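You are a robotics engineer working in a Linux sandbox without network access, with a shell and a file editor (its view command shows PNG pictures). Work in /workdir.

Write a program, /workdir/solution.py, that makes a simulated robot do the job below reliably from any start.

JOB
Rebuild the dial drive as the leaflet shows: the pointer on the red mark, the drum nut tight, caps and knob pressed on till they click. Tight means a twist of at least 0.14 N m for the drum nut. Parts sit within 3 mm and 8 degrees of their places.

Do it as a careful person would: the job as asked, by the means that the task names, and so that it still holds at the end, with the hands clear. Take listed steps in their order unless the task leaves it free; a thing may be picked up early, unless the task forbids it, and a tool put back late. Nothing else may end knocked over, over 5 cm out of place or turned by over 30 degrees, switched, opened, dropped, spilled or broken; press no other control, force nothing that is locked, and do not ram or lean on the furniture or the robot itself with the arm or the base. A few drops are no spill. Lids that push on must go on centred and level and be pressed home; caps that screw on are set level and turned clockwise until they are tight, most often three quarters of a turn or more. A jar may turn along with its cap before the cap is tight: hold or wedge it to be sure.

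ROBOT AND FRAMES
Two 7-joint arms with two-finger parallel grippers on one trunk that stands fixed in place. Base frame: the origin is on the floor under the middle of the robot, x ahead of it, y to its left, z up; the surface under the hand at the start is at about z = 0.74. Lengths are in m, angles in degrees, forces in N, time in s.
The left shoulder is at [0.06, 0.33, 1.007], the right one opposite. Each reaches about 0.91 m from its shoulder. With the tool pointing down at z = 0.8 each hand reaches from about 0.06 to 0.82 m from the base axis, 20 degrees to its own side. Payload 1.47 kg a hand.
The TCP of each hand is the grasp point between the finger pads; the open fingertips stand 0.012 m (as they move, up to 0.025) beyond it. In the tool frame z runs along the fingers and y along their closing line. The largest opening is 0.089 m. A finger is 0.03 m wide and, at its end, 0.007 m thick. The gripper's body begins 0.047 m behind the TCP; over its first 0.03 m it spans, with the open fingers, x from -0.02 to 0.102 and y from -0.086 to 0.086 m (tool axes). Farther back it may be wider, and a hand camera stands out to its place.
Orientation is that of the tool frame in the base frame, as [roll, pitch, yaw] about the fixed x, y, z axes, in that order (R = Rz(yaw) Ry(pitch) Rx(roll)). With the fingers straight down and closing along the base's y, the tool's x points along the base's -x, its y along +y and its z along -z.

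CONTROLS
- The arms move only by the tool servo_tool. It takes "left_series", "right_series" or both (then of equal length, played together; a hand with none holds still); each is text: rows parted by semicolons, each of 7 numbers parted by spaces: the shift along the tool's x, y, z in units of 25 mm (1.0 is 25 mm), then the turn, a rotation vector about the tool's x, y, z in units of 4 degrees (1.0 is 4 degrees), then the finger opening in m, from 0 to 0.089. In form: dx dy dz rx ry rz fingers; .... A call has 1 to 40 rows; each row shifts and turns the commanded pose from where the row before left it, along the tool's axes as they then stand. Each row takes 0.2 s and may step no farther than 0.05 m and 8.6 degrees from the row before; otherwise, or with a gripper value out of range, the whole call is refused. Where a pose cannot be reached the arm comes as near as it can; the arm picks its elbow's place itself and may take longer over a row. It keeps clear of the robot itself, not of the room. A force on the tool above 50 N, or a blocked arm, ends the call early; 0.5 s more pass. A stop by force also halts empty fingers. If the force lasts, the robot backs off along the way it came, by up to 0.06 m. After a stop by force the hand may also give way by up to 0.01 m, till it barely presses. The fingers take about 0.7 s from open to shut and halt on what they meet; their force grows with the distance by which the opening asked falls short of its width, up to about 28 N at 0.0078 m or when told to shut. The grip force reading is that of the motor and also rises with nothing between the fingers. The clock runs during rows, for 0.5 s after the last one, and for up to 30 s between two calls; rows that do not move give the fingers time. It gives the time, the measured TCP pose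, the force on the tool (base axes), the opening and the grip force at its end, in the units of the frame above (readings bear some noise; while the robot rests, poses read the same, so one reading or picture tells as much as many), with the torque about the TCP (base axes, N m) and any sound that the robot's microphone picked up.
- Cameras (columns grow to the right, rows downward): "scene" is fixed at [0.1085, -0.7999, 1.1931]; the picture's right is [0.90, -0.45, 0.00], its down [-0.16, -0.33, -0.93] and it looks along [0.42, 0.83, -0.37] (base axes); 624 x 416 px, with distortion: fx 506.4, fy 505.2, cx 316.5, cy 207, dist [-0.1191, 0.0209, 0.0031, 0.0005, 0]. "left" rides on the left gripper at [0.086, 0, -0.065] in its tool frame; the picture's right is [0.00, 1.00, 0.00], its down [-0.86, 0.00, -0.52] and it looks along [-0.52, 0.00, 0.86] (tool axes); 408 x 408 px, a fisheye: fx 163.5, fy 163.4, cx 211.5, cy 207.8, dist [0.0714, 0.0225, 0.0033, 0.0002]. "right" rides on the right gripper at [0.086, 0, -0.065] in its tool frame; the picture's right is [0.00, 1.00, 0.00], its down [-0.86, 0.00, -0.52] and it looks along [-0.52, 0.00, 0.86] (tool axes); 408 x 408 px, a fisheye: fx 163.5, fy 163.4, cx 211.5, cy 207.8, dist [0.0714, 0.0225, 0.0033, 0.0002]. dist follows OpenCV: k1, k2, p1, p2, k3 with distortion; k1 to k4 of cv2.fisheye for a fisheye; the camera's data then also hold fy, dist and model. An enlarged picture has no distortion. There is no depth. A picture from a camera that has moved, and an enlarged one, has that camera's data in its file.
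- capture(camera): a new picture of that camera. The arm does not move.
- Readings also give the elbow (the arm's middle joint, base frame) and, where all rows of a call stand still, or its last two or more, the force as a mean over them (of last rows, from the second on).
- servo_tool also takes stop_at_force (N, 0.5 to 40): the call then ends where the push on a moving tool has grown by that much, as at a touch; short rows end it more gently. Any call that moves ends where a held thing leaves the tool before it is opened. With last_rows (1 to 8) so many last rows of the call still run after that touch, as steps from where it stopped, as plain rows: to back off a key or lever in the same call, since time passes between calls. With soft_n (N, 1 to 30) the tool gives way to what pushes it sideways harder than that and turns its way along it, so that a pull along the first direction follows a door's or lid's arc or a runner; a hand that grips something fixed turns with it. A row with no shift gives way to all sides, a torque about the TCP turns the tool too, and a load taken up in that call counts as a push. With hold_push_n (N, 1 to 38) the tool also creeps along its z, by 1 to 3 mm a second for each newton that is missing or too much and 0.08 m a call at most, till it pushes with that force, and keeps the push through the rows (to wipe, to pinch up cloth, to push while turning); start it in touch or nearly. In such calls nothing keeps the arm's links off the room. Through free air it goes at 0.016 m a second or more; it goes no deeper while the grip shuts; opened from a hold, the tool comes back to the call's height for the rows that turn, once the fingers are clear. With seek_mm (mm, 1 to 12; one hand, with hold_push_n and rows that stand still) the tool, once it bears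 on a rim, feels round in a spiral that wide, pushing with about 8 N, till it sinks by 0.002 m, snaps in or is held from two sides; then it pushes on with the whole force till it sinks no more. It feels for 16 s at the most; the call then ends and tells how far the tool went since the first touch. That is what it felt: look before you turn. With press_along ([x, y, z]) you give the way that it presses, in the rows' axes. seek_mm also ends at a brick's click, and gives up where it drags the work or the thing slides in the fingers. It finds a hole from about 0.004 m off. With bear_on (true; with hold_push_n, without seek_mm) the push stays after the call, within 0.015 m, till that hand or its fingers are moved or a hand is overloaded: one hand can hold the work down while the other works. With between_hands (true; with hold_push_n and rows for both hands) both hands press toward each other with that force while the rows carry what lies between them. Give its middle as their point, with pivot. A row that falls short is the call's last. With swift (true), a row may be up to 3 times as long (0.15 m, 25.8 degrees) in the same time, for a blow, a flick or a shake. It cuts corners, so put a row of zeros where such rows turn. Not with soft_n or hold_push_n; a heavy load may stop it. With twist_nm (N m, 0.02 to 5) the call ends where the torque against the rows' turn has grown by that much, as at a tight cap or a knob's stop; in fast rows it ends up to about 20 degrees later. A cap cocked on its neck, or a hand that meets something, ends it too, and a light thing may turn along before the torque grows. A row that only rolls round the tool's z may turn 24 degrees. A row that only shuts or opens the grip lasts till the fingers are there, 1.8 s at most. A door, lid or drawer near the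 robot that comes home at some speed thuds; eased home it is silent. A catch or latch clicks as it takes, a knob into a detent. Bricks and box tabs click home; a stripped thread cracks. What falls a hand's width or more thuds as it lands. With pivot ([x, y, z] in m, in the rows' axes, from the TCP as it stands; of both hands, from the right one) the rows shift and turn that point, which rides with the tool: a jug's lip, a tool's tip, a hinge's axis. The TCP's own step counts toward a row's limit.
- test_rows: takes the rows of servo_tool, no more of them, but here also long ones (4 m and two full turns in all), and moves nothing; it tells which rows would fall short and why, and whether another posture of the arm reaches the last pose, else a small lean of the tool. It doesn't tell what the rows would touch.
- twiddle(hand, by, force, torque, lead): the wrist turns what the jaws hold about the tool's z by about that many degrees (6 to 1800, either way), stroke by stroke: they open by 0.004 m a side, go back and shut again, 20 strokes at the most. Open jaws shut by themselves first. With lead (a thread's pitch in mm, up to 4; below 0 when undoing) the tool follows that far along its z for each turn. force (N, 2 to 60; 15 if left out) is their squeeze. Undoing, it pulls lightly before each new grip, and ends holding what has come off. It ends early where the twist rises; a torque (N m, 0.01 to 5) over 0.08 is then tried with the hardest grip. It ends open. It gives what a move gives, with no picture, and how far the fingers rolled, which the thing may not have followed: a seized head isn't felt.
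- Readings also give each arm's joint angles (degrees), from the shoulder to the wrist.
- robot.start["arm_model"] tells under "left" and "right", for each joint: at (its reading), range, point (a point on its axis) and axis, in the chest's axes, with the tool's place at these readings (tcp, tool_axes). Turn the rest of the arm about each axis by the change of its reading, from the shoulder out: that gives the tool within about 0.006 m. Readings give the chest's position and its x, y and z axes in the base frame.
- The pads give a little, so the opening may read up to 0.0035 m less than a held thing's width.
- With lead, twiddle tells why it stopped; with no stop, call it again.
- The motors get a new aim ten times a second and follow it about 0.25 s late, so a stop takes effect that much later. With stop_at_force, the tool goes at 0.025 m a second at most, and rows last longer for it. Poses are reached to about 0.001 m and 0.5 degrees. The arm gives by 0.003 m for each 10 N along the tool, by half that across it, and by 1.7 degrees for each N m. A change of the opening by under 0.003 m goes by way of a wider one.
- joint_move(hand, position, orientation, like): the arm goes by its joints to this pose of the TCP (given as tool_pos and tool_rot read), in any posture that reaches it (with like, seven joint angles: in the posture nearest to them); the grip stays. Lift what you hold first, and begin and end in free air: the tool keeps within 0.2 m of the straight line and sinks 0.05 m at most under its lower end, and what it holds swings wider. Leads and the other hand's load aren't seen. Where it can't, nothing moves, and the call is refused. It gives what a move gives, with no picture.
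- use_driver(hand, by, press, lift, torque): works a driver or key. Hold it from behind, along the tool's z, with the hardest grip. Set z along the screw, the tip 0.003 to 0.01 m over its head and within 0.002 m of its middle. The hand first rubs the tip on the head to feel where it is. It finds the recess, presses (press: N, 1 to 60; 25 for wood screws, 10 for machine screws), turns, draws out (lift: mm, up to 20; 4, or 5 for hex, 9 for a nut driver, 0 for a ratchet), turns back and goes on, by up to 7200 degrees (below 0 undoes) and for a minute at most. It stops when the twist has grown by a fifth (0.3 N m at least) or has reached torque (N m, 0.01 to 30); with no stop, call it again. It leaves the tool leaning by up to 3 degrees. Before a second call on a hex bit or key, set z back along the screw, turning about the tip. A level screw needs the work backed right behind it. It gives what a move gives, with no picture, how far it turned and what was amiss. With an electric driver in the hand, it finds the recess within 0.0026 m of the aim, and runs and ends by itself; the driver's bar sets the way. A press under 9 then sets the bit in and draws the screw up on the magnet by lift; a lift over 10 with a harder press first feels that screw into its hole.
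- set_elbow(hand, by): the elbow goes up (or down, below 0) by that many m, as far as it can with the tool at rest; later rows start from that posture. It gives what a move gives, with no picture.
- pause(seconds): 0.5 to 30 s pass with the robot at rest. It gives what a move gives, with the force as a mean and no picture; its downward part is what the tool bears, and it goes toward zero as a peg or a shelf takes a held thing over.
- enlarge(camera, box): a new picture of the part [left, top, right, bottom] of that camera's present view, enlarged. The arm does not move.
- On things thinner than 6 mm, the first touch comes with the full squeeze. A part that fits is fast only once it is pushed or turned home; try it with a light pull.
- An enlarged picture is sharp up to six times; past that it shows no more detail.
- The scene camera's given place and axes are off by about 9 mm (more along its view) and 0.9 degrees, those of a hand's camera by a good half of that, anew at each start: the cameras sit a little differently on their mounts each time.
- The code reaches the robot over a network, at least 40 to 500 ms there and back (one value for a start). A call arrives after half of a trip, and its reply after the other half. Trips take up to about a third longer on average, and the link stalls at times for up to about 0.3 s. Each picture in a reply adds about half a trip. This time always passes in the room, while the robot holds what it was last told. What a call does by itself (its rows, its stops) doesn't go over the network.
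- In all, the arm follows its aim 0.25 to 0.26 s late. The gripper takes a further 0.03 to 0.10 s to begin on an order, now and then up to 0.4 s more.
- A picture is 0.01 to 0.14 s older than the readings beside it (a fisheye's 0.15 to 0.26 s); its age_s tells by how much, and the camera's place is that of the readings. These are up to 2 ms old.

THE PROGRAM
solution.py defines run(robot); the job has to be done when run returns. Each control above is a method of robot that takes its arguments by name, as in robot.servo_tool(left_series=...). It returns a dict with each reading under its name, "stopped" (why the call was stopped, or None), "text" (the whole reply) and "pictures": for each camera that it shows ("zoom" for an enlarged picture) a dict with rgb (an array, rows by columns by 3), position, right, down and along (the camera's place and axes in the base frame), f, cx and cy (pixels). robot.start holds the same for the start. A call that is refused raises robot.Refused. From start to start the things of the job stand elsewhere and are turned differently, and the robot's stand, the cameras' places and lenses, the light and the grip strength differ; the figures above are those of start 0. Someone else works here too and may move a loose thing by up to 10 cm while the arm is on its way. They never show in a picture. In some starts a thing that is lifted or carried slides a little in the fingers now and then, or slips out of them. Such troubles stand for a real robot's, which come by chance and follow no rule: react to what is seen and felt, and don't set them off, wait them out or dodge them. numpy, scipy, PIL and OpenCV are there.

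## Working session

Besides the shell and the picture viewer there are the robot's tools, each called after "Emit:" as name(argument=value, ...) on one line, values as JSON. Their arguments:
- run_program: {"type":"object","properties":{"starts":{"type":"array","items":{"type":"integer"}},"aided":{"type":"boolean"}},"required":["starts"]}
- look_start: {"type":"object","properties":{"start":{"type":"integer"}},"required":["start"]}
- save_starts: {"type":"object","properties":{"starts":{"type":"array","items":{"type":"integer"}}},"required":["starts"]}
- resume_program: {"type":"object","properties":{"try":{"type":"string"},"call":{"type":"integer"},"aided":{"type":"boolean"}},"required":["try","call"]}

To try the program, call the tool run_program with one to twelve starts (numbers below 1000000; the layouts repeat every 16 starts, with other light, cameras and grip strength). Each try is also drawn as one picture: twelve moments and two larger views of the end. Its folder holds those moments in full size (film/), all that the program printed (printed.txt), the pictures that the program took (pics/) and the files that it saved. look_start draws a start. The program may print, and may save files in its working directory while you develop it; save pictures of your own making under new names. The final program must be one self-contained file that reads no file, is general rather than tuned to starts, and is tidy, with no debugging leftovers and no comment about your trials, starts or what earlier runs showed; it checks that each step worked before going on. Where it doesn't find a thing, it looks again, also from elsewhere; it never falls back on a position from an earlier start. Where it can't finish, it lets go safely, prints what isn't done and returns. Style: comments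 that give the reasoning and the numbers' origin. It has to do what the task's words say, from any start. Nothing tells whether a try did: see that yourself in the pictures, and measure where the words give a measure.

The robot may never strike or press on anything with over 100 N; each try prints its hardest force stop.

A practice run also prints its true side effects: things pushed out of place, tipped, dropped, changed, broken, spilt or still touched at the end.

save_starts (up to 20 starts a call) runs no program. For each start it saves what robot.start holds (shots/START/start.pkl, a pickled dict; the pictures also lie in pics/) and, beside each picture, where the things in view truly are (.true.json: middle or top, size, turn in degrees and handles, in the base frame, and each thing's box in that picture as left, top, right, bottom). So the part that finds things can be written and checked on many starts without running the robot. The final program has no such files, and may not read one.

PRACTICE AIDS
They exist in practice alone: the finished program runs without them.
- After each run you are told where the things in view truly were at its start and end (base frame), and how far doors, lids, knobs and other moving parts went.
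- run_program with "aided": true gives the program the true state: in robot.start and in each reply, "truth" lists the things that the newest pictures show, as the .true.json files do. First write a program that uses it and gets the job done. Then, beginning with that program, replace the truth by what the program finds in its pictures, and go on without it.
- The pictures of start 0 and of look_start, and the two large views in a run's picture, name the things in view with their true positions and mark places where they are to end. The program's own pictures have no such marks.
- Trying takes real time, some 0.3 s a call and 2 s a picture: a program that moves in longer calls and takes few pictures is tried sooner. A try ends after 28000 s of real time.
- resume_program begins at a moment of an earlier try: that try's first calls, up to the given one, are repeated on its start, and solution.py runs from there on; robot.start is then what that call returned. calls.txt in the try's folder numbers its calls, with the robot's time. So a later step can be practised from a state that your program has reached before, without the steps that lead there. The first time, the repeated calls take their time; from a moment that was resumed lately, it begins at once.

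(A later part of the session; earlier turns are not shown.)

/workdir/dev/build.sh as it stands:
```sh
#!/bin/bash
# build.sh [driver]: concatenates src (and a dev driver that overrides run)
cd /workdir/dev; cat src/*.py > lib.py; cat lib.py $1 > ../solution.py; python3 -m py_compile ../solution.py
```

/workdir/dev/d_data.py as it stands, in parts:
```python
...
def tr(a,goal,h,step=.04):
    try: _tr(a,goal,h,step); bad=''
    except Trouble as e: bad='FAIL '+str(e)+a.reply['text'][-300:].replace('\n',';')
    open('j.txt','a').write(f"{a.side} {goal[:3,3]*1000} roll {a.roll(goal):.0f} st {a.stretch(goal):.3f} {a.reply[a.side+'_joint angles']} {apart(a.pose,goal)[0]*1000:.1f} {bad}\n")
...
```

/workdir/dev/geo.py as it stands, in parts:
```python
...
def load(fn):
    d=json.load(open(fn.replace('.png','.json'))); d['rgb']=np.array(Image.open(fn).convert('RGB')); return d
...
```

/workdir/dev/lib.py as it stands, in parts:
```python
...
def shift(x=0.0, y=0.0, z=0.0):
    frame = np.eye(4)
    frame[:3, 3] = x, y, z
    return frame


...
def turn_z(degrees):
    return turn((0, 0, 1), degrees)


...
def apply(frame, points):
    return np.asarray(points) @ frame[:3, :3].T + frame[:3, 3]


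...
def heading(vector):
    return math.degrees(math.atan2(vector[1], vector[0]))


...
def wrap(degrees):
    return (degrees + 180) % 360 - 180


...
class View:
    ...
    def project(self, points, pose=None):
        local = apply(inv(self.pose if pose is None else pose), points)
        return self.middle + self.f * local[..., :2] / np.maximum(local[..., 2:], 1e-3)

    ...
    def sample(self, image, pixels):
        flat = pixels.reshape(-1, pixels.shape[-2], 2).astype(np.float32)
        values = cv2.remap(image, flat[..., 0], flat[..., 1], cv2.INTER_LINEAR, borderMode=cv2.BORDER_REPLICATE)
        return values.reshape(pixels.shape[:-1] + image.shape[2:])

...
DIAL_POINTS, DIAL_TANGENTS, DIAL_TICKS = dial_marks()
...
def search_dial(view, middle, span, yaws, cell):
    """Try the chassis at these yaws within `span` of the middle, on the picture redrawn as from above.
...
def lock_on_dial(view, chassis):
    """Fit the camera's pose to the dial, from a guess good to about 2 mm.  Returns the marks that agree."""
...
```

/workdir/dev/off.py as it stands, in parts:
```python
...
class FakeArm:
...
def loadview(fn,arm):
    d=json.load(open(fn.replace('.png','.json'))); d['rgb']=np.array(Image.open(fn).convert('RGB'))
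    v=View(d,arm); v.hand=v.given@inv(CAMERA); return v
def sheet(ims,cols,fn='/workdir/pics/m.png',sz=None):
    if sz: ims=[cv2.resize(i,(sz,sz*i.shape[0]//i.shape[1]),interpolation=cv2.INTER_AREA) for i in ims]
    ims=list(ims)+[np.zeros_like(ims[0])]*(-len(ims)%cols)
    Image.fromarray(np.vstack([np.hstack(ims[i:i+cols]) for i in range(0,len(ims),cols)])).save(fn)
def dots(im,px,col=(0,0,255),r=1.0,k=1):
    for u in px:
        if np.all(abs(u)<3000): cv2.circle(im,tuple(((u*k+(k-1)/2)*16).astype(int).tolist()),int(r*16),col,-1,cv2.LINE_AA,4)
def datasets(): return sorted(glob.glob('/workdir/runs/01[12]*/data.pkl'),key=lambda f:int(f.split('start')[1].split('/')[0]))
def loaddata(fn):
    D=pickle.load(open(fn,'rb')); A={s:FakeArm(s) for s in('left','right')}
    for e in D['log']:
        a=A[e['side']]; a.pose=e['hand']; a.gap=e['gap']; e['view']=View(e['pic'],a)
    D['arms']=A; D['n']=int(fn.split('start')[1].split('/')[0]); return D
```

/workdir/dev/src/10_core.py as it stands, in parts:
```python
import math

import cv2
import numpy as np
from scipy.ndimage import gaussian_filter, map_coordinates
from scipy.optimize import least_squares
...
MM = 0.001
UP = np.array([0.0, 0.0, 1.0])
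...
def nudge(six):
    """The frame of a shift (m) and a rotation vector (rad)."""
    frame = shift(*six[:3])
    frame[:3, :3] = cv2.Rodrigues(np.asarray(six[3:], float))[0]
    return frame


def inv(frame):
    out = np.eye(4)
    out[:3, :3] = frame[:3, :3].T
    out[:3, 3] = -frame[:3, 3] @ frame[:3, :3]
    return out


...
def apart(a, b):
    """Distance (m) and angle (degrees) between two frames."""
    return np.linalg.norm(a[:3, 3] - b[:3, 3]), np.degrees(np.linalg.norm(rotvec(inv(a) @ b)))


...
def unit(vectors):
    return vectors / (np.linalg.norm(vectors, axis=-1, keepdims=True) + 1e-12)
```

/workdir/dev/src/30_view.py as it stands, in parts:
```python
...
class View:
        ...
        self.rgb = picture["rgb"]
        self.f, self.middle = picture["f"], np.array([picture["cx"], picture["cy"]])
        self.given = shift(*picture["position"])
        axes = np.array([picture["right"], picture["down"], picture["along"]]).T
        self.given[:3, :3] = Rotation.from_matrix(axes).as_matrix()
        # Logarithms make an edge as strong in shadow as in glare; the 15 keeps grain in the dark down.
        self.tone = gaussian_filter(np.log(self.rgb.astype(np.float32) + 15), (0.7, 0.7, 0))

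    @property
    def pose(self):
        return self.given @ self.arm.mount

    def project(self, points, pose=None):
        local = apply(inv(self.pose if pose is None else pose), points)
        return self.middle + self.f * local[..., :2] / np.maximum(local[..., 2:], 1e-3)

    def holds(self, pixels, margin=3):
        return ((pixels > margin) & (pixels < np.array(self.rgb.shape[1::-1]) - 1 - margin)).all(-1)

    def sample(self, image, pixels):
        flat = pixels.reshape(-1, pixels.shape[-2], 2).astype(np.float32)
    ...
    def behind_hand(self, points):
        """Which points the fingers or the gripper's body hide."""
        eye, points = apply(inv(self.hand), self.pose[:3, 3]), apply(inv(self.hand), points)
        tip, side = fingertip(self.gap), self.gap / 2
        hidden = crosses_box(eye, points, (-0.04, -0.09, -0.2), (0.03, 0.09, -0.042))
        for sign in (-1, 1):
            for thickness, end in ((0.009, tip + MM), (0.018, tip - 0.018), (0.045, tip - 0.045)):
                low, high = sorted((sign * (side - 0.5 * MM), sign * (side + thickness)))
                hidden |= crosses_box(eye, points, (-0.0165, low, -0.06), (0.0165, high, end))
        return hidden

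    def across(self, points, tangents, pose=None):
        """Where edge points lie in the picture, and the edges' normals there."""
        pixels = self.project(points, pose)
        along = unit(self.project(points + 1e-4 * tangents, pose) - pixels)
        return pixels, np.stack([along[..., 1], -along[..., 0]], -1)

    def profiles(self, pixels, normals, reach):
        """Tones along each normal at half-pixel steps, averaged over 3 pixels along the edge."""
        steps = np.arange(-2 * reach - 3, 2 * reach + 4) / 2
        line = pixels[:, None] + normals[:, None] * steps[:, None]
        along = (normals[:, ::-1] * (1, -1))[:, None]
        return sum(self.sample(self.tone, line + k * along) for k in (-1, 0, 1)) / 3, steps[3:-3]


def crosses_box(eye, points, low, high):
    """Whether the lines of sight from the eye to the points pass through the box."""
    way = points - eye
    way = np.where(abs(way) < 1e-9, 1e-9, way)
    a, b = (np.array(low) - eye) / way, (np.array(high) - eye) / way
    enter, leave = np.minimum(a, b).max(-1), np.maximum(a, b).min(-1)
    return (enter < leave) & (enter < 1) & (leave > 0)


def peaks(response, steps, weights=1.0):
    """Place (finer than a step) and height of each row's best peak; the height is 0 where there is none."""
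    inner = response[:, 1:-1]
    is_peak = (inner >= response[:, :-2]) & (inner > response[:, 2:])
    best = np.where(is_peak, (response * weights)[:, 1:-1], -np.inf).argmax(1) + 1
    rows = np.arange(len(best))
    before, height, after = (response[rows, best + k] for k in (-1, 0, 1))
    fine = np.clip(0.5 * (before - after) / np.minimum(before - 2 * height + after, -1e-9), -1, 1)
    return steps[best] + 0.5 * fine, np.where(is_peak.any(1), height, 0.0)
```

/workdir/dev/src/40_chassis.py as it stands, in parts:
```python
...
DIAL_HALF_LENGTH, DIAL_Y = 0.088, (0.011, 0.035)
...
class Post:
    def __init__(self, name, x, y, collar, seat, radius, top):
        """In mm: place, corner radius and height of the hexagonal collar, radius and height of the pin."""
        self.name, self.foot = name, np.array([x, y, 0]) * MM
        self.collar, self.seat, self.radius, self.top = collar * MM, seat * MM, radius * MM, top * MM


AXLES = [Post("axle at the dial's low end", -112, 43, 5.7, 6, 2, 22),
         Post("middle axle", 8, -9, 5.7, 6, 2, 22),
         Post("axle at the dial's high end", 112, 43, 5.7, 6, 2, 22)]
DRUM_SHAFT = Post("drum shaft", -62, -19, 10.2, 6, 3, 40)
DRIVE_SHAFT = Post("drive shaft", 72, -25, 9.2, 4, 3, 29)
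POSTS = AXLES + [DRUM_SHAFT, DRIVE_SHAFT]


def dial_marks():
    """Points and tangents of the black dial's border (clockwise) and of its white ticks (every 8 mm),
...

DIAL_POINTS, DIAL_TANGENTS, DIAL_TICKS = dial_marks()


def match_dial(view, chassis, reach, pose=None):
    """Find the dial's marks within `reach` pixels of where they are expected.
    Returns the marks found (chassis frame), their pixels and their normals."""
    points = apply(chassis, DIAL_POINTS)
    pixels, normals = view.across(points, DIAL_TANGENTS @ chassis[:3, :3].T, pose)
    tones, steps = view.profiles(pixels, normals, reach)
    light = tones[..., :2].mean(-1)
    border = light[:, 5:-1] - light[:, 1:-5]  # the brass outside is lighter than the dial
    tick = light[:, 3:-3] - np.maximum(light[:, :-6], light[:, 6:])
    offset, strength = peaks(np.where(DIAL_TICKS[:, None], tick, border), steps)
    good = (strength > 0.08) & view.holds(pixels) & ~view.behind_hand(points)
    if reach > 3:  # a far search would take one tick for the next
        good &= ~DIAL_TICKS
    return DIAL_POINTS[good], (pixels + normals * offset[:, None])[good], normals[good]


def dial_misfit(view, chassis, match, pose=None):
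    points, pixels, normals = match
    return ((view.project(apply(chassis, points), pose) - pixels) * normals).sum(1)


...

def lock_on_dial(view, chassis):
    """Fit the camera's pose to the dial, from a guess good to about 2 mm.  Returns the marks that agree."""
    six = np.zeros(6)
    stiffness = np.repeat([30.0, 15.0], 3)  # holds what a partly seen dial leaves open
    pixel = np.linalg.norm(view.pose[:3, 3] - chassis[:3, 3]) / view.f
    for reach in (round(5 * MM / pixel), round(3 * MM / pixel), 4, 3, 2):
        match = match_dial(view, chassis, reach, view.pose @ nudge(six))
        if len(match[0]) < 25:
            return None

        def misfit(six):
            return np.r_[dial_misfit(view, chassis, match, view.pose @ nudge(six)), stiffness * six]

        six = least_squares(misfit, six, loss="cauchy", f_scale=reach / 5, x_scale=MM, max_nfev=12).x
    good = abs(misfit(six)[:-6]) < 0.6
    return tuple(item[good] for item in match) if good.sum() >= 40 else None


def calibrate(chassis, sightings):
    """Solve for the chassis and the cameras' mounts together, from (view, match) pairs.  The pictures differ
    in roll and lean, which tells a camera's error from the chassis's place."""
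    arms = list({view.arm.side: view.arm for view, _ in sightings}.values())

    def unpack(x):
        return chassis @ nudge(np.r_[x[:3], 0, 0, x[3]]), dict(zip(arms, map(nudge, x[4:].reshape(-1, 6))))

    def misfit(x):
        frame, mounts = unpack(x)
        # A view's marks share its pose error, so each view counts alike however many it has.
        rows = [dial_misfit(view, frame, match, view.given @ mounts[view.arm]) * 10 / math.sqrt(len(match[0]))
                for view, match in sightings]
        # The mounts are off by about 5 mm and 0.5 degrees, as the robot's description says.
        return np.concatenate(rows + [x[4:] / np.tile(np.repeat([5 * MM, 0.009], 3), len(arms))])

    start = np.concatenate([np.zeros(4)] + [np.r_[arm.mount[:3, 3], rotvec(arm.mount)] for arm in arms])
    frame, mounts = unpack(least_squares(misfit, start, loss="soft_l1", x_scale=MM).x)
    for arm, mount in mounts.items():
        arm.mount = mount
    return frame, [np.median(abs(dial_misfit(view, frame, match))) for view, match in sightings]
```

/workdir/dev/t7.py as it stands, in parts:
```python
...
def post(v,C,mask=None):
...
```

View /workdir/pics/m.png

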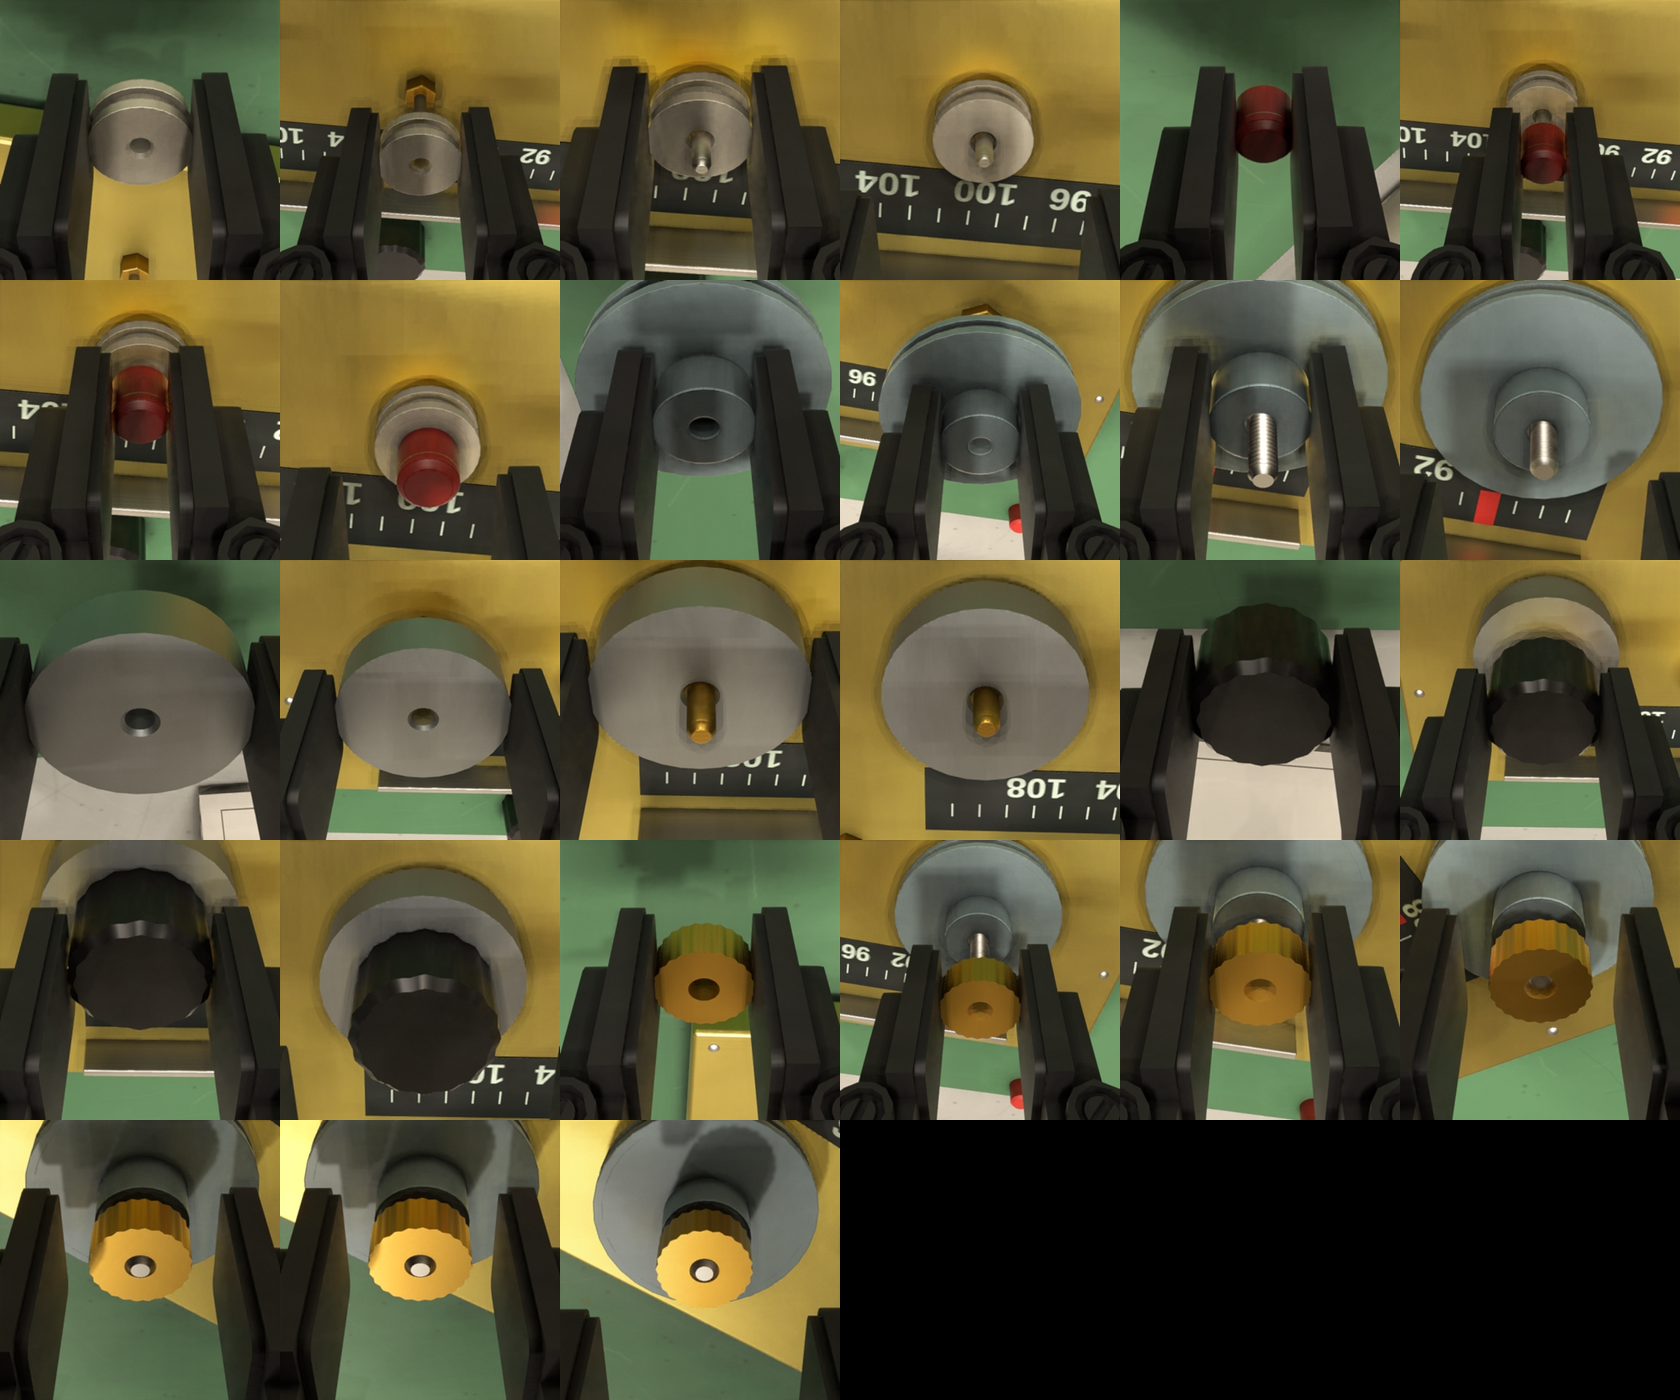

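```bash
cd /workdir/dev && cat > t13.py <<'EOF'
from off import *
ims=[]
for fn in datasets():
    D=loaddata(fn)
    t=[t for t in D['things'] if 'chassis' in t['name']][0]; tr=shift(*t['centre'][:2],.771)@turn_z(t['yaw'])
    t0=time.time()
    res=[search_dial(e['view'],(.6,-.05,.771),.22,np.arange(0,360,6),.004) for e in D['log'] if e['tag']=='over']
    sc,ch=max(res,key=lambda r:r[0])
    print(D['n'],np.array([r[0] for r in res]),(ch-tr)[:2,3]*1000,round(wrap(heading(ch[:3,0])-t['yaw'])),round(time.time()-t0,1))
    if D['n'] in (17,19,25,31,16,22): ims+=[e['view'].rgb for e in D['log'] if e['tag']=='dial'][:4]
sheet(ims,6,sz=280)
EOF
python3 t13.py
```

```text
16 [0.57 0.18 0.44 0.19 0.18 0.59 0.22 0.61] [-3.37 -2.21] -1 3.3
17 [0.66 0.14 0.61 0.18 0.14 0.66 0.11 0.39] [-1.86  4.29] -1 3.3
18 [0.59 0.25 0.53 0.17 0.18 0.64 0.1  0.19] [7. 7.] 0 3.5
19 [0.55 0.17 0.63 0.18 0.19 0.62 0.12 0.5 ] [ 0.99 10.55] 3 3.7
20 [0.63 0.18 0.38 0.12 0.17 0.59 0.21 0.67] [1. 5.] 0 3.3
21 [0.61 0.1  0.48 0.17 0.13 0.65 0.14 0.61] [ 2. -4.] -1 3.1
22 [0.67 0.1  0.37 0.25 0.15 0.64 0.14 0.25] [-4.  7.] 2 4.3
23 [0.69 0.18 0.25 0.26 0.25 0.62 0.23 0.5 ] [-1.  4.] 1 4.2
24 [0.63 0.11 0.6  0.11 0.14 0.67 0.08 0.46] [-3.  1.] 0 3.6
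25 [0.7  0.18 0.24 0.27 0.21 0.6  0.36 0.54] [-6.07  1.25] 2 3.8
26 [0.62 0.08 0.46 0.11 0.19 0.62 0.16 0.64] [-5. -5.] 0 3.7
27 [0.56 0.19 0.71 0.3  0.23 0.62 0.19 0.38] [-3. -1.] 0 3.5
28 [0.63 0.16 0.59 0.11 0.17 0.61 0.1  0.49] [-7.42  1.64] 2 3.6
29 [0.67 0.1  0.45 0.16 0.13 0.65 0.2  0.6 ] [-3. -5.] 0 4.1
31 [0.68 0.12 0.26 0.09 0.14 0.68 0.15 0.35] [-1. -5.] -1 2.8
```

View /workdir/pics/m.png

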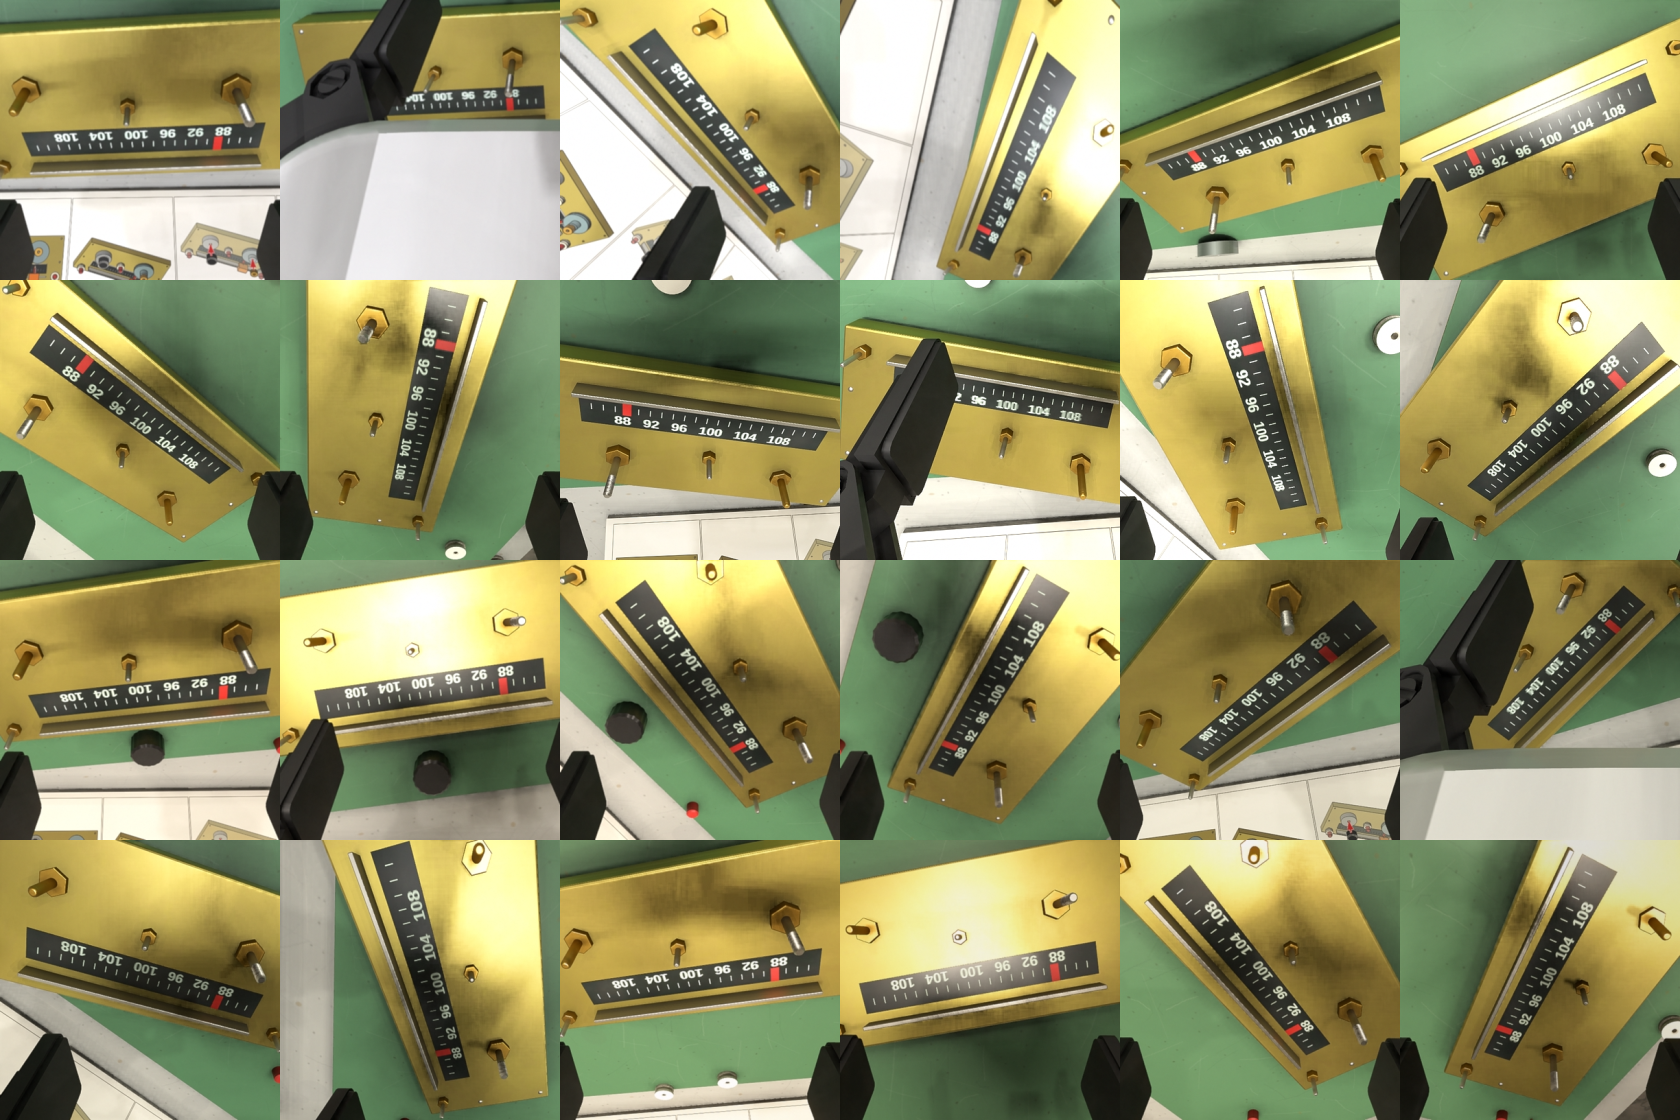

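```bash
cd /workdir/dev && cat > t14.py <<'EOF'
from off import *
fs=sorted(glob.glob('../runs/008_start2/pics/*zoom.png'))
A=[FakeArm('right'),FakeArm('left')]
V=[loadview(f,A[i//10]) for i,f in enumerate(fs)]
ch=shift(.521,.035,.771)@turn_z(-90)
ims=[]
for v in V[:3]+V[10:13]:
    sc,fr=search_dial(v,ch[:3,3],.025,heading(ch[:3,0])+np.arange(-6,6.1,1),.001)
    m=lock_on_dial(v,fr)
    im=cv2.resize(v.rgb,None,fx=2,fy=2,interpolation=cv2.INTER_CUBIC)
    dots(im,v.project(apply(fr,DIAL_POINTS)),(255,0,255),1.5,2)
    if m: dots(im,m[1],(0,255,255),1.5,2)
    print(sc,fr[:2,3],heading(fr[:3,0]),m and len(m[0]))
    ims.append(im)
sheet(ims,3,sz=560)
EOF
python3 t14.py
```

```text
0.6251015663146973 [0.53 0.03] -89.99999999999999 104
0.6883324384689331 [0.53 0.03] -89.99999999999999 99
0.5572192072868347 [0.53 0.03] -89.99999999999999 106
0.6837438941001892 [0.52 0.03] -88.99999999999999 147
0.5501762628555298 [0.52 0.04] -89.99999999999999 148
0.6200737357139587 [0.52 0.04] -88.99999999999999 140
```

View /workdir/pics/m.png

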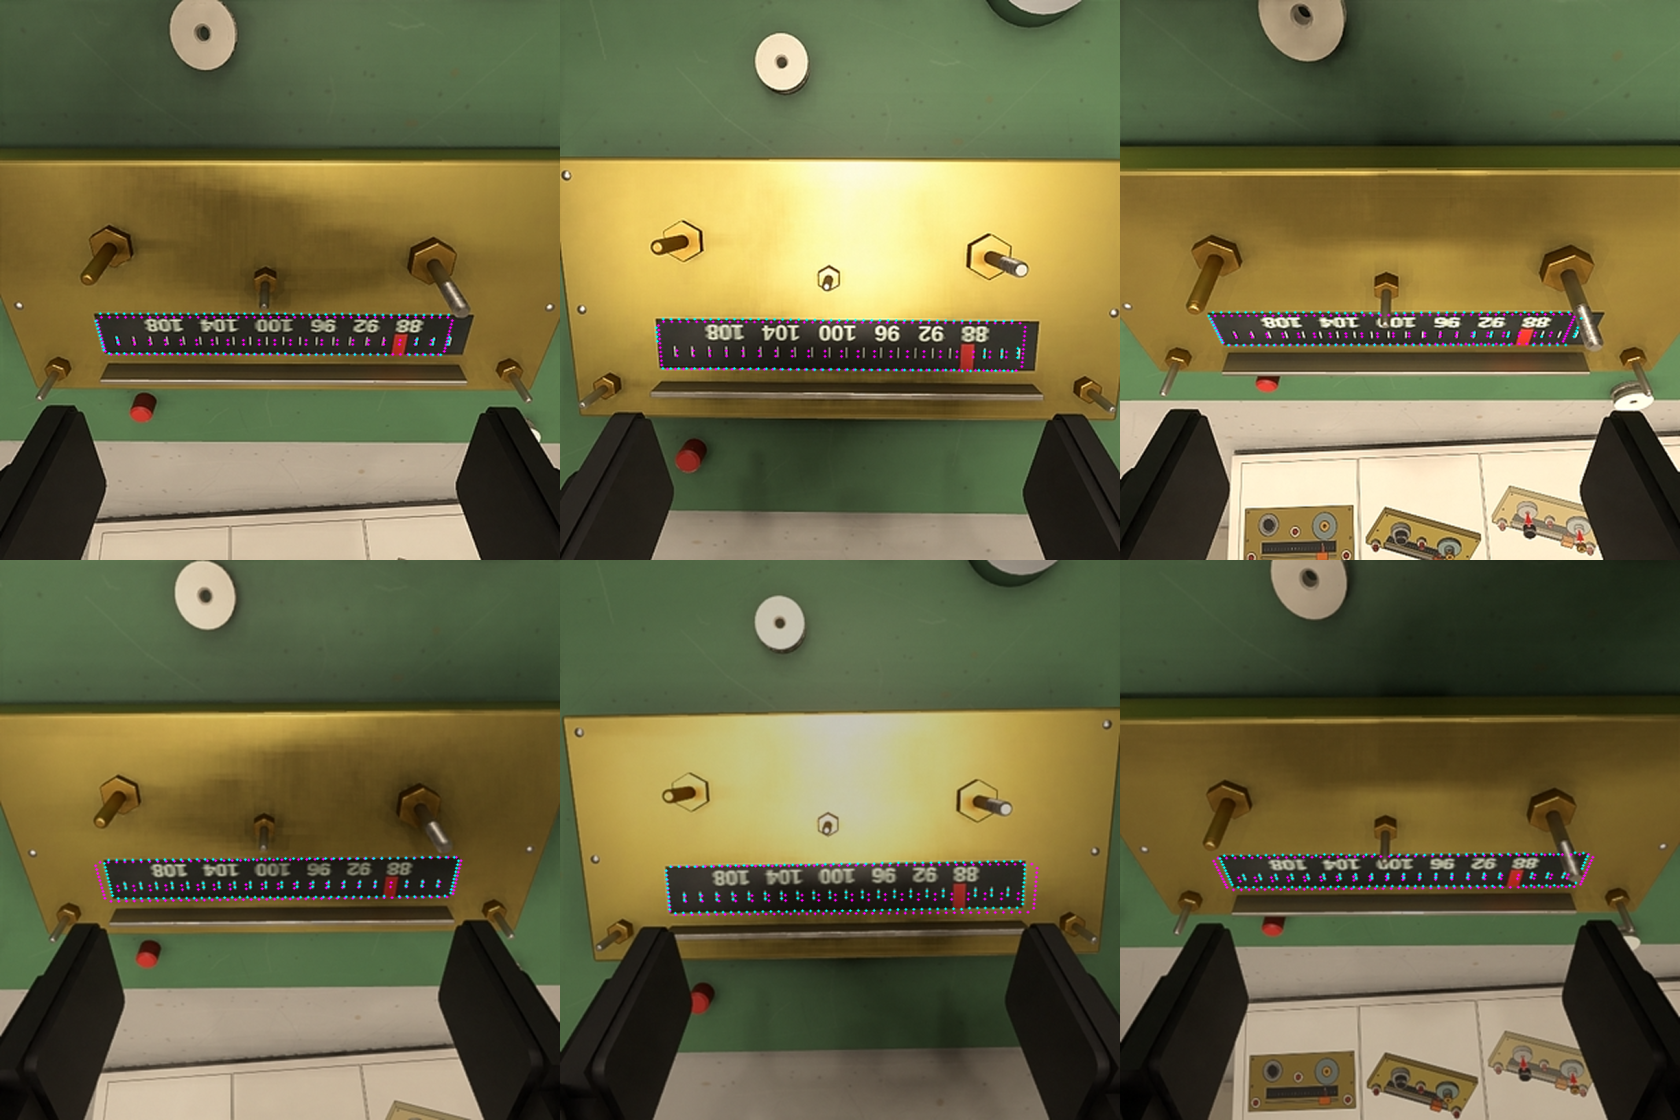

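```bash
cd /workdir/dev && cat > src/25_shapes.py <<'EOF'
# ---------------------------------------------------------------- shapes
# Sizes are given in mm.  A piece tells which points lie inside it, and which edges an eye would see.

SKIN = 0.15 * MM  # keeps a surface from hiding its own edges
EDGE_STEP = 1.3 * MM


def rod_edges(start, end, radii, eye):
    """The two outlines of a round rod whose radius goes from radii[0] to radii[1]."""
    count = max(1, round(np.linalg.norm(end - start) / EDGE_STEP))
    share = (np.arange(count)[:, None] + 0.5) / count
    side = unit(np.cross(end - start, eye - start))
    for sign in (-1, 1):
        a, b = start + sign * radii[0] * side, end + sign * radii[1] * side
        yield a + share * (b - a), np.tile(unit(b - a), (count, 1))


class Turned:
    """A body of revolution.  The outline lists (radius, height) from the bottom up; the circles are the
    edges that show well."""

    def __init__(self, outline, circles=(), at=(0, 0)):
        self.radii, self.heights = np.array(outline, float).T * MM
        self.circles, self.foot = np.array(circles, float) * MM, np.r_[at, 0] * MM
        self.low = self.foot + (-self.radii.max(), -self.radii.max(), self.heights[0])
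        self.high = self.foot + (self.radii.max(), self.radii.max(), self.heights[-1])

    def inside(self, points, skin=SKIN):
        x, y, z = np.moveaxis(points - self.foot, -1, 0)
        # Taking the narrower of two heights shrinks the flat shoulders as well as the sides.
        radius = np.minimum(*(np.interp(z + s, self.heights, self.radii, left=-1, right=-1) for s in (-skin, skin)))
        return np.hypot(x, y) < radius - skin

    def edges(self, eye):
        for radius, height in self.circles:
            angles = np.linspace(0, 2 * np.pi, max(16, round(2 * np.pi * radius / EDGE_STEP)), endpoint=False)
            cos, sin, zero = np.cos(angles), np.sin(angles), 0 * angles
            yield self.foot + np.c_[radius * cos, radius * sin, zero + height], np.c_[-sin, cos, zero]
        for k in np.flatnonzero(np.diff(self.heights) > 3 * MM):
            ends = self.foot + np.outer(self.heights[k:k + 2], UP)
            yield from rod_edges(*ends, self.radii[k:k + 2], eye)


class Block:
    """A box with rounded edges."""

    def __init__(self, low, high, rounding=0.3):
        self.low, self.high, self.rounding = np.array(low) * MM, np.array(high) * MM, rounding * MM

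    def inside(self, points, skin=SKIN):
        beyond = np.maximum(abs(points - (self.low + self.high) / 2) - (self.high - self.low) / 2 + self.rounding, 0)
        return (beyond ** 2).sum(-1) < (self.rounding - skin) ** 2

    def edges(self, eye):
        core = np.array([self.low + self.rounding, self.high - self.rounding])
        for axis in np.flatnonzero(core[1] - core[0] > 2 * MM):
            for sides in np.ndindex(2, 2):
                start, end = (core[np.insert(sides, axis, k), (0, 1, 2)] for k in (0, 1))
                outward = np.insert(2 * np.array(sides) - 1, axis, 0)
                for points, tangents in rod_edges(start, end, (self.rounding,) * 2, eye):
                    if ((points[0] - start) * outward).min() > -1e-7:  # the outline lies on the rounding
                        yield points, tangents


class Shape:
    def __init__(self, *pieces):
        self.pieces = pieces
        self.low = np.min([piece.low for piece in pieces], 0)
        self.high = np.max([piece.high for piece in pieces], 0)

    def inside(self, points, skin=SKIN):
        return np.any([piece.inside(points, skin) for piece in self.pieces], 0)

    def hides(self, points, eye):
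        """Which points (in the shape's frame) it hides from the eye."""
        hidden = crosses_box(eye, points, self.low, self.high)
        steps = np.r_[0, 0.7, 1.5:8:1.25, 8:60:2.5] * MM
        rays = points[hidden, None] + unit(eye - points[hidden])[:, None] * steps[:, None]
        hidden[hidden] = self.inside(rays).any(1)
        return hidden

    def edges(self, eye):
        """Points and tangents of the edges that the eye sees."""
        points, tangents = map(np.concatenate, zip(*(edge for piece in self.pieces for edge in piece.edges(eye))))
        # An edge seen end-on has no direction in the picture.
        seen = ~self.hides(points, eye) & (abs((unit(points - eye) * tangents).sum(1)) < 0.96)
        return points[seen], tangents[seen]

    @functools.cached_property
    def surface(self):
        """Points all over the surface, at most 1 mm apart."""
        points = []
        for piece in self.pieces:
            axes = [np.linspace(a, b, math.ceil((b - a) / (0.8 * MM)) + 1)
                    for a, b in zip(piece.low + 1e-5, piece.high - 1e-5)]
            grid = np.stack(np.meshgrid(*axes), -1)
            solid = piece.inside(grid, 0)
            points.append(grid[solid & ~binary_erosion(solid)])
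        return np.concatenate(points)


def crosses_box(eye, points, low, high):
    """Whether the lines of sight from the eye to the points pass through the box."""
    way = points - eye
    way = np.where(abs(way) < 1e-9, 1e-9, way)
    a, b = (np.array(low) - eye) / way, (np.array(high) - eye) / way
    enter, leave = np.minimum(a, b).max(-1), np.maximum(a, b).min(-1)
    return (enter < leave) & (enter < 1) & (leave > 0)


EOF
python3 - <<'EOF'
import re
s=open('src/30_view.py').read()
a=s.index('def crosses_box'); b=s.index('def peaks')
open('src/30_view.py','w').write(s[:a]+s[b:])
s=open('src/10_core.py').read()
s=s.replace('import math\n','import functools\nimport itertools\nimport math\n').replace('from scipy.ndimage import gaussian_filter, map_coordinates','from scipy.ndimage import binary_erosion, gaussian_filter, maximum_filter')
open('src/10_core.py','w').write(s)
s=open('src/40_chassis.py').read()
s=s.replace('''POSTS = AXLES + [DRUM_SHAFT, DRIVE_SHAFT]
''','''POSTS = AXLES + [DRUM_SHAFT, DRIVE_SHAFT]
FITTINGS = Shape(Block((-88, 41.5, 0), (88, 44.5, 12)), *(post.piece for post in POSTS))  # the rail and the posts
''').replace('''radius * MM, top * MM
''','''radius * MM, top * MM
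        self.piece = Turned([(collar, 0), (collar, seat), (radius, seat), (radius, top)], at=(x, y))
''')
a=s.index('def match_dial'); b=s.index('def dial_misfit')
s=s[:a]+'''def dial_marks_in_sight(view, chassis, things):
    """Which of the dial's marks are in the picture and not behind the hand, the fittings or these things."""
    points = apply(chassis, DIAL_POINTS)
    return view.sees(points, things) & ~FITTINGS.hides(DIAL_POINTS, apply(inv(chassis), view.eye))


def match_dial(view, chassis, wanted, reach, pose):
    """Find the wanted marks within `reach` pixels of where a camera at this pose would have them.
    Returns the numbers of the marks found, their pixels and their normals."""
    pixels, normals = view.across(apply(chassis, DIAL_POINTS), DIAL_TANGENTS @ chassis[:3, :3].T, pose)
    tones, steps = view.profiles(pixels, normals, reach)
    light = tones[..., :2].mean(-1)
    border = light[:, 5:-1] - light[:, 1:-5]  # the brass outside is lighter than the dial
    tick = light[:, 3:-3] - np.maximum(light[:, :-6], light[:, 6:])
    offset, strength = peaks(np.where(DIAL_TICKS[:, None], tick, border), steps)
    good = np.flatnonzero(wanted & (strength > 0.08) & view.holds(pixels))
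    return good, (pixels + normals * offset[:, None])[good], normals[good]


'''+s[b:]
s=s.replace('''    points, pixels, normals = match
    return ((view.project(apply(chassis, points), pose)''','''    marks, pixels, normals = match
    return ((view.project(apply(chassis, DIAL_POINTS[marks]), pose)''')
a=s.index('def lock_on_dial'); b=s.index('def calibrate')
s=s[:a]+'''def lock_on_dial(view, chassis, things=()):
    """Fit the camera's pose to the dial, from a guess good to about 3 mm.  Returns the marks that agree,
    or None."""
    six = np.zeros(6)
    stiffness = np.repeat([30.0, 15.0], 3)  # holds what a partly seen dial leaves open
    pixel = np.linalg.norm(view.eye - chassis[:3, 3]) / view.f
    in_sight = dial_marks_in_sight(view, chassis, things)
    for reach in (round(4 * MM / pixel), round(2.5 * MM / pixel), 3, 2):
        # A far search would take one tick for the next.
        wanted = in_sight & ~DIAL_TICKS if reach * pixel > 3 * MM else in_sight
        match = match_dial(view, chassis, wanted, reach, view.pose @ nudge(six))
        if len(match[0]) < 25:
            return None

        def misfit(six):
            return np.r_[dial_misfit(view, chassis, match, view.pose @ nudge(six)), stiffness * six]

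        six = least_squares(misfit, six, loss="cauchy", f_scale=reach / 5, x_scale=MM, max_nfev=12).x
    good = abs(misfit(six)[:-6]) < 0.6
    found = np.isin(np.arange(len(in_sight)), match[0][good])
    # The long borders would fit anywhere along the dial; only the ticks and the ends prove the place.
    for marks, least in ((DIAL_TICKS, 12), (DIAL_ENDS, 5), (in_sight, 50)):
        if (found & marks).sum() < max(least, 0.65 * (in_sight & marks).sum()):
            return None
    return tuple(item[good] for item in match)


def find_dial(view, guess, span, things=()):
    """The dial in a close picture: a rough frame of the chassis and the marks, or None.  A camera that is not
    calibrated yet misjudges distances by up to 12 mm, hence the several heights."""
    yaws = heading(guess[:3, 0]) + np.arange(-6, 6.1, 1.5)
    tries = [search_dial(view, guess[:3, 3] + rise * MM * UP, span, yaws, 1.5 * MM) for rise in range(-12, 13, 6)]
    for _, frame in sorted(tries, key=lambda item: -item[0]):
        match = lock_on_dial(view, frame, things)
        if match:
            return frame, match
    return None


'''+s[b:]
s=s.replace('''DIAL_POINTS, DIAL_TANGENTS, DIAL_TICKS = dial_marks()
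''','''DIAL_POINTS, DIAL_TANGENTS, DIAL_TICKS = dial_marks()
DIAL_ENDS = abs(DIAL_POINTS[:, 0]) == DIAL_HALF_LENGTH
''')
open('src/40_chassis.py','w').write(s)
s=open('src/30_view.py').read()
s=s.replace('''    def project(self''','''    @property
    def eye(self):
        return self.pose[:3, 3]

    def project(self''')
s=s.replace('''    def across(self''','''    def sees(self, points, things=()):
        """Which points are in the picture, and behind neither the hand nor one of the things."""
        seen = self.holds(self.project(points)) & ~self.behind_hand(points)
        for thing in things:
            back = inv(thing.pose)
            seen &= ~thing.shape.hides(apply(back, points), apply(back, self.eye))
        return seen

    def across(self''').replace('apply(inv(self.hand), self.pose[:3, 3])','apply(inv(self.hand), self.eye)')
open('src/30_view.py','w').write(s)
EOF
./build.sh; cat > t15.py <<'EOF'
from off import *
CAL={}
for fn in datasets():
    D=loaddata(fn)
    t=[t for t in D['things'] if 'chassis' in t['name']][0]; tr=shift(*t['centre'][:2],.771)@turn_z(t['yaw'])
    ch=shift(.005,-.006,0)@tr@turn_z(3); S=[]; t0=time.time(); ns=[]
    for e in D['log']:
        if e['tag']!='dial': continue
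        r=find_dial(e['view'],ch,.025); ns.append(len(r[1][0]) if r else 0)
        if r: S.append((e['view'],r[1])); ch,err=calibrate(ch,S)
    print(D['n'],ns,(ch-tr)[:3,3]*1000,round(wrap(heading(ch[:3,0])-t['yaw']),1),np.array(err),[a.mount[:3,3].round(4)*1000 for a in D['arms'].values()],round(time.time()-t0,1))
    CAL[D['n']]=(ch,{s:a.mount for s,a in D['arms'].items()})
pickle.dump(CAL,open('cal.pkl','wb'))
EOF
python3 t15.py
```

```text
16 [145, 68, 147, 141, 145, 102, 141, 0] [-0.08  0.12  0.02] -0.1 [0.2  0.13 0.14 0.3  0.19 0.21 0.45] [array([ 1.3,  3.3, -4.7]), array([ 3.5, -1.8,  1.1])] 4.1
17 [104, 148, 147, 143, 102, 146, 146, 146] [ 0.25 -0.17  0.35] -0.1 [0.15 0.13 0.14 0.2  0.29 0.21 0.22 0.19] [array([-0.4,  3.1, -4.2]), array([-0.1, -0.1, -5.3])] 4.4
18 [144, 147, 146, 148, 144, 141, 148, 146] [-0.1   0.45  0.23] -0.5 [0.17 0.23 0.28 0.26 0.14 0.2  0.24 0.25] [array([-4. ,  0.9,  5. ]), array([ 0.5, -5.3,  4.8])] 4.3
19 [102, 72, 148, 147, 103, 95, 146, 137] [ 0.17 -0.26  0.71] 0.3 [0.19 0.13 0.08 0.13 0.23 0.14 0.2  0.15] [array([-1.6, -4.1,  5.7]), array([ 3.6, -0.2, -4.8])] 4.1
20 [145, 0, 148, 148, 145, 109, 142, 138] [-0.13  0.31 -0.79] -0.1 [0.2  0.08 0.08 0.32 0.26 0.49 0.36] [array([-3.2, -3.9, -8.1]), array([-3.5,  1.3,  8.5])] 4.8
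21 [145, 103, 147, 147, 144, 138, 148, 148] [ 0.4  -0.46  0.82] -0.3 [0.14 0.09 0.11 0.3  0.31 0.39 0.26 0.21] [array([1.3, 3. , 5.6]), array([-2.8, -0.2, -1.3])] 3.6
22 [146, 144, 144, 147, 144, 148, 146, 147] [0.04 0.08 0.06] -0.1 [0.15 0.25 0.31 0.28 0.05 0.19 0.19 0.25] [array([-3.6,  3.8, -3.5]), array([-1.3, -0.6, -3.6])] 4.4
23 [147, 105, 147, 129, 146, 0, 141, 144] [-0.13  0.54 -0.34] 0.1 [0.13 0.09 0.24 0.23 0.23 0.46 0.26] [array([ 2.9,  1.7, -4.3]), array([  1.4,   0.2, -10.1])] 4.4
24 [145, 111, 144, 145, 144, 123, 146, 148] [-0.08  0.39  0.36] 0.0 [0.12 0.27 0.25 0.34 0.18 0.17 0.2  0.15] [array([6.2, 0.2, 6.5]), array([1.4, 2.7, 3.1])] 3.9
25 [148, 113, 148, 145, 147, 145, 144, 139] [0.22 0.13 0.65] 0.3 [0.28 0.17 0.16 0.24 0.26 0.24 0.38 0.28] [array([-0.5,  4.3,  4.3]), array([ -2.7,   1. , -12.6])] 2.7
26 [145, 100, 148, 130, 145, 115, 146, 148] [-0.18  0.13  0.19] 0.0 [0.12 0.11 0.13 0.19 0.15 0.1  0.24 0.22] [array([0.4, 1.8, 3.1]), array([3.9, 0.4, 0.3])] 3.0
27 [145, 100, 147, 139, 145, 101, 148, 148] [0.08 0.34 0.5 ] 0.1 [0.18 0.2  0.29 0.16 0.23 0.08 0.37 0.31] [array([ 1.8, -1.2, -5.7]), array([ 2.4,  2.3, -2.7])] 2.9
28 [103, 71, 147, 145, 103, 107, 147, 0] [-0.06 -0.39  0.24] -0.5 [0.16 0.11 0.2  0.32 0.21 0.08 0.26] [array([ 2.6,  0.7, -4.4]), array([ 2.2, -3.5,  8.8])] 3.3
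29 [146, 104, 145, 146, 144, 148, 148, 148] [ 0.15 -0.14  0.34] 0.1 [0.2  0.12 0.25 0.14 0.19 0.14 0.07 0.18] [array([ 3.2, -0. , -0.1]), array([-2.7, -0.8, -3.3])] 3.7
31 [146, 148, 147, 147, 145, 148, 148, 148] [0.11 0.23 0.33] 0.1 [0.28 0.16 0.27 0.3  0.16 0.14 0.18 0.18] [array([-0.9,  1.6, -1.6]), array([ 1.1, -3. ,  3.1])] 3.8
```

```bash
cd /workdir/dev && cat >> off.py <<'EOF'

def caldata(fn):
    D=loaddata(fn); ch,m=pickle.load(open('/workdir/dev/cal.pkl','rb'))[D['n']]; D['ch']=ch
    for s,a in D['arms'].items(): a.mount=m[s]
    return D
def crop(v,P,rad,sz=280,pts=(),cols=((255,0,255),(0,255,255),(255,255,0))):
    u=v.project(P); k=sz/2/(rad*v.f/np.linalg.norm(P-v.eye))
    M=np.array([[k,0,sz/2-k*u[0]],[0,k,sz/2-k*u[1]]]); im=cv2.warpAffine(v.rgb,M,(sz,sz),flags=cv2.INTER_CUBIC)
    for p,c in zip(pts,cols): dots(im,(v.project(p) if p.shape[-1]==3 else p)@M[:,:2].T+M[:,2],c,1.0)
    return im
EOF
cat > t16.py <<'EOF'
from off import *
ims=[]
for fn in datasets():
    D=caldata(fn); ch=D['ch']
    V=[e['view'] for e in D['log'] if e['tag']=='dial']
    for post in POSTS:
        P=apply(ch,post.foot+[0,0,post.top/2])
        v=min(V,key=lambda v:np.linalg.norm(v.project(P)-204)+1000*(not v.sees(P[None])[0]))
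        sh=Shape(Turned([(post.radius*1000,post.seat*1000),(post.radius*1000,post.top*1000)],[(post.radius*1000,post.top*1000)],post.foot[:2]*1000))
        ims.append(crop(v,P,.018,140,[apply(ch,sh.edges(apply(inv(ch),v.eye))[0][::2])]))
    v=V[2]; xs=np.arange(-88,88,.25)*MM
    t=v.sample(v.tone,v.project(apply(ch,np.c_[xs,0*xs+.027,0*xs]))[None])[0]; red=t[:,0]-t[:,1]>0.5*(t[:,0]-t[:,1]).max()
    print(D['n'],xs[red].mean()*1000,red.sum()/4,(t[:,0]-t[:,1]).max())
sheet(ims,10)
EOF
python3 t16.py
```

```text
16 -56.125 7.5 1.1299434
17 -56.0 6.75 1.0027041
18 -56.375 7.5 1.24647
19 -56.0 6.75 0.8437643
20 -56.25 7.25 1.0899858
21 -56.25 7.25 1.2422276
22 -56.375 7.5 1.2086091
23 -56.00000000000001 7.25 1.2283545
24 -56.375 7.5 1.2232838
25 -56.25000000000001 6.75 1.194725
26 -56.125 7.5 1.2459517
27 -55.75000000000001 7.75 1.0873432
28 -56.0 6.75 0.93336153
29 -56.375 7.5 1.1998124
31 -56.125 7.5 1.1785479
```

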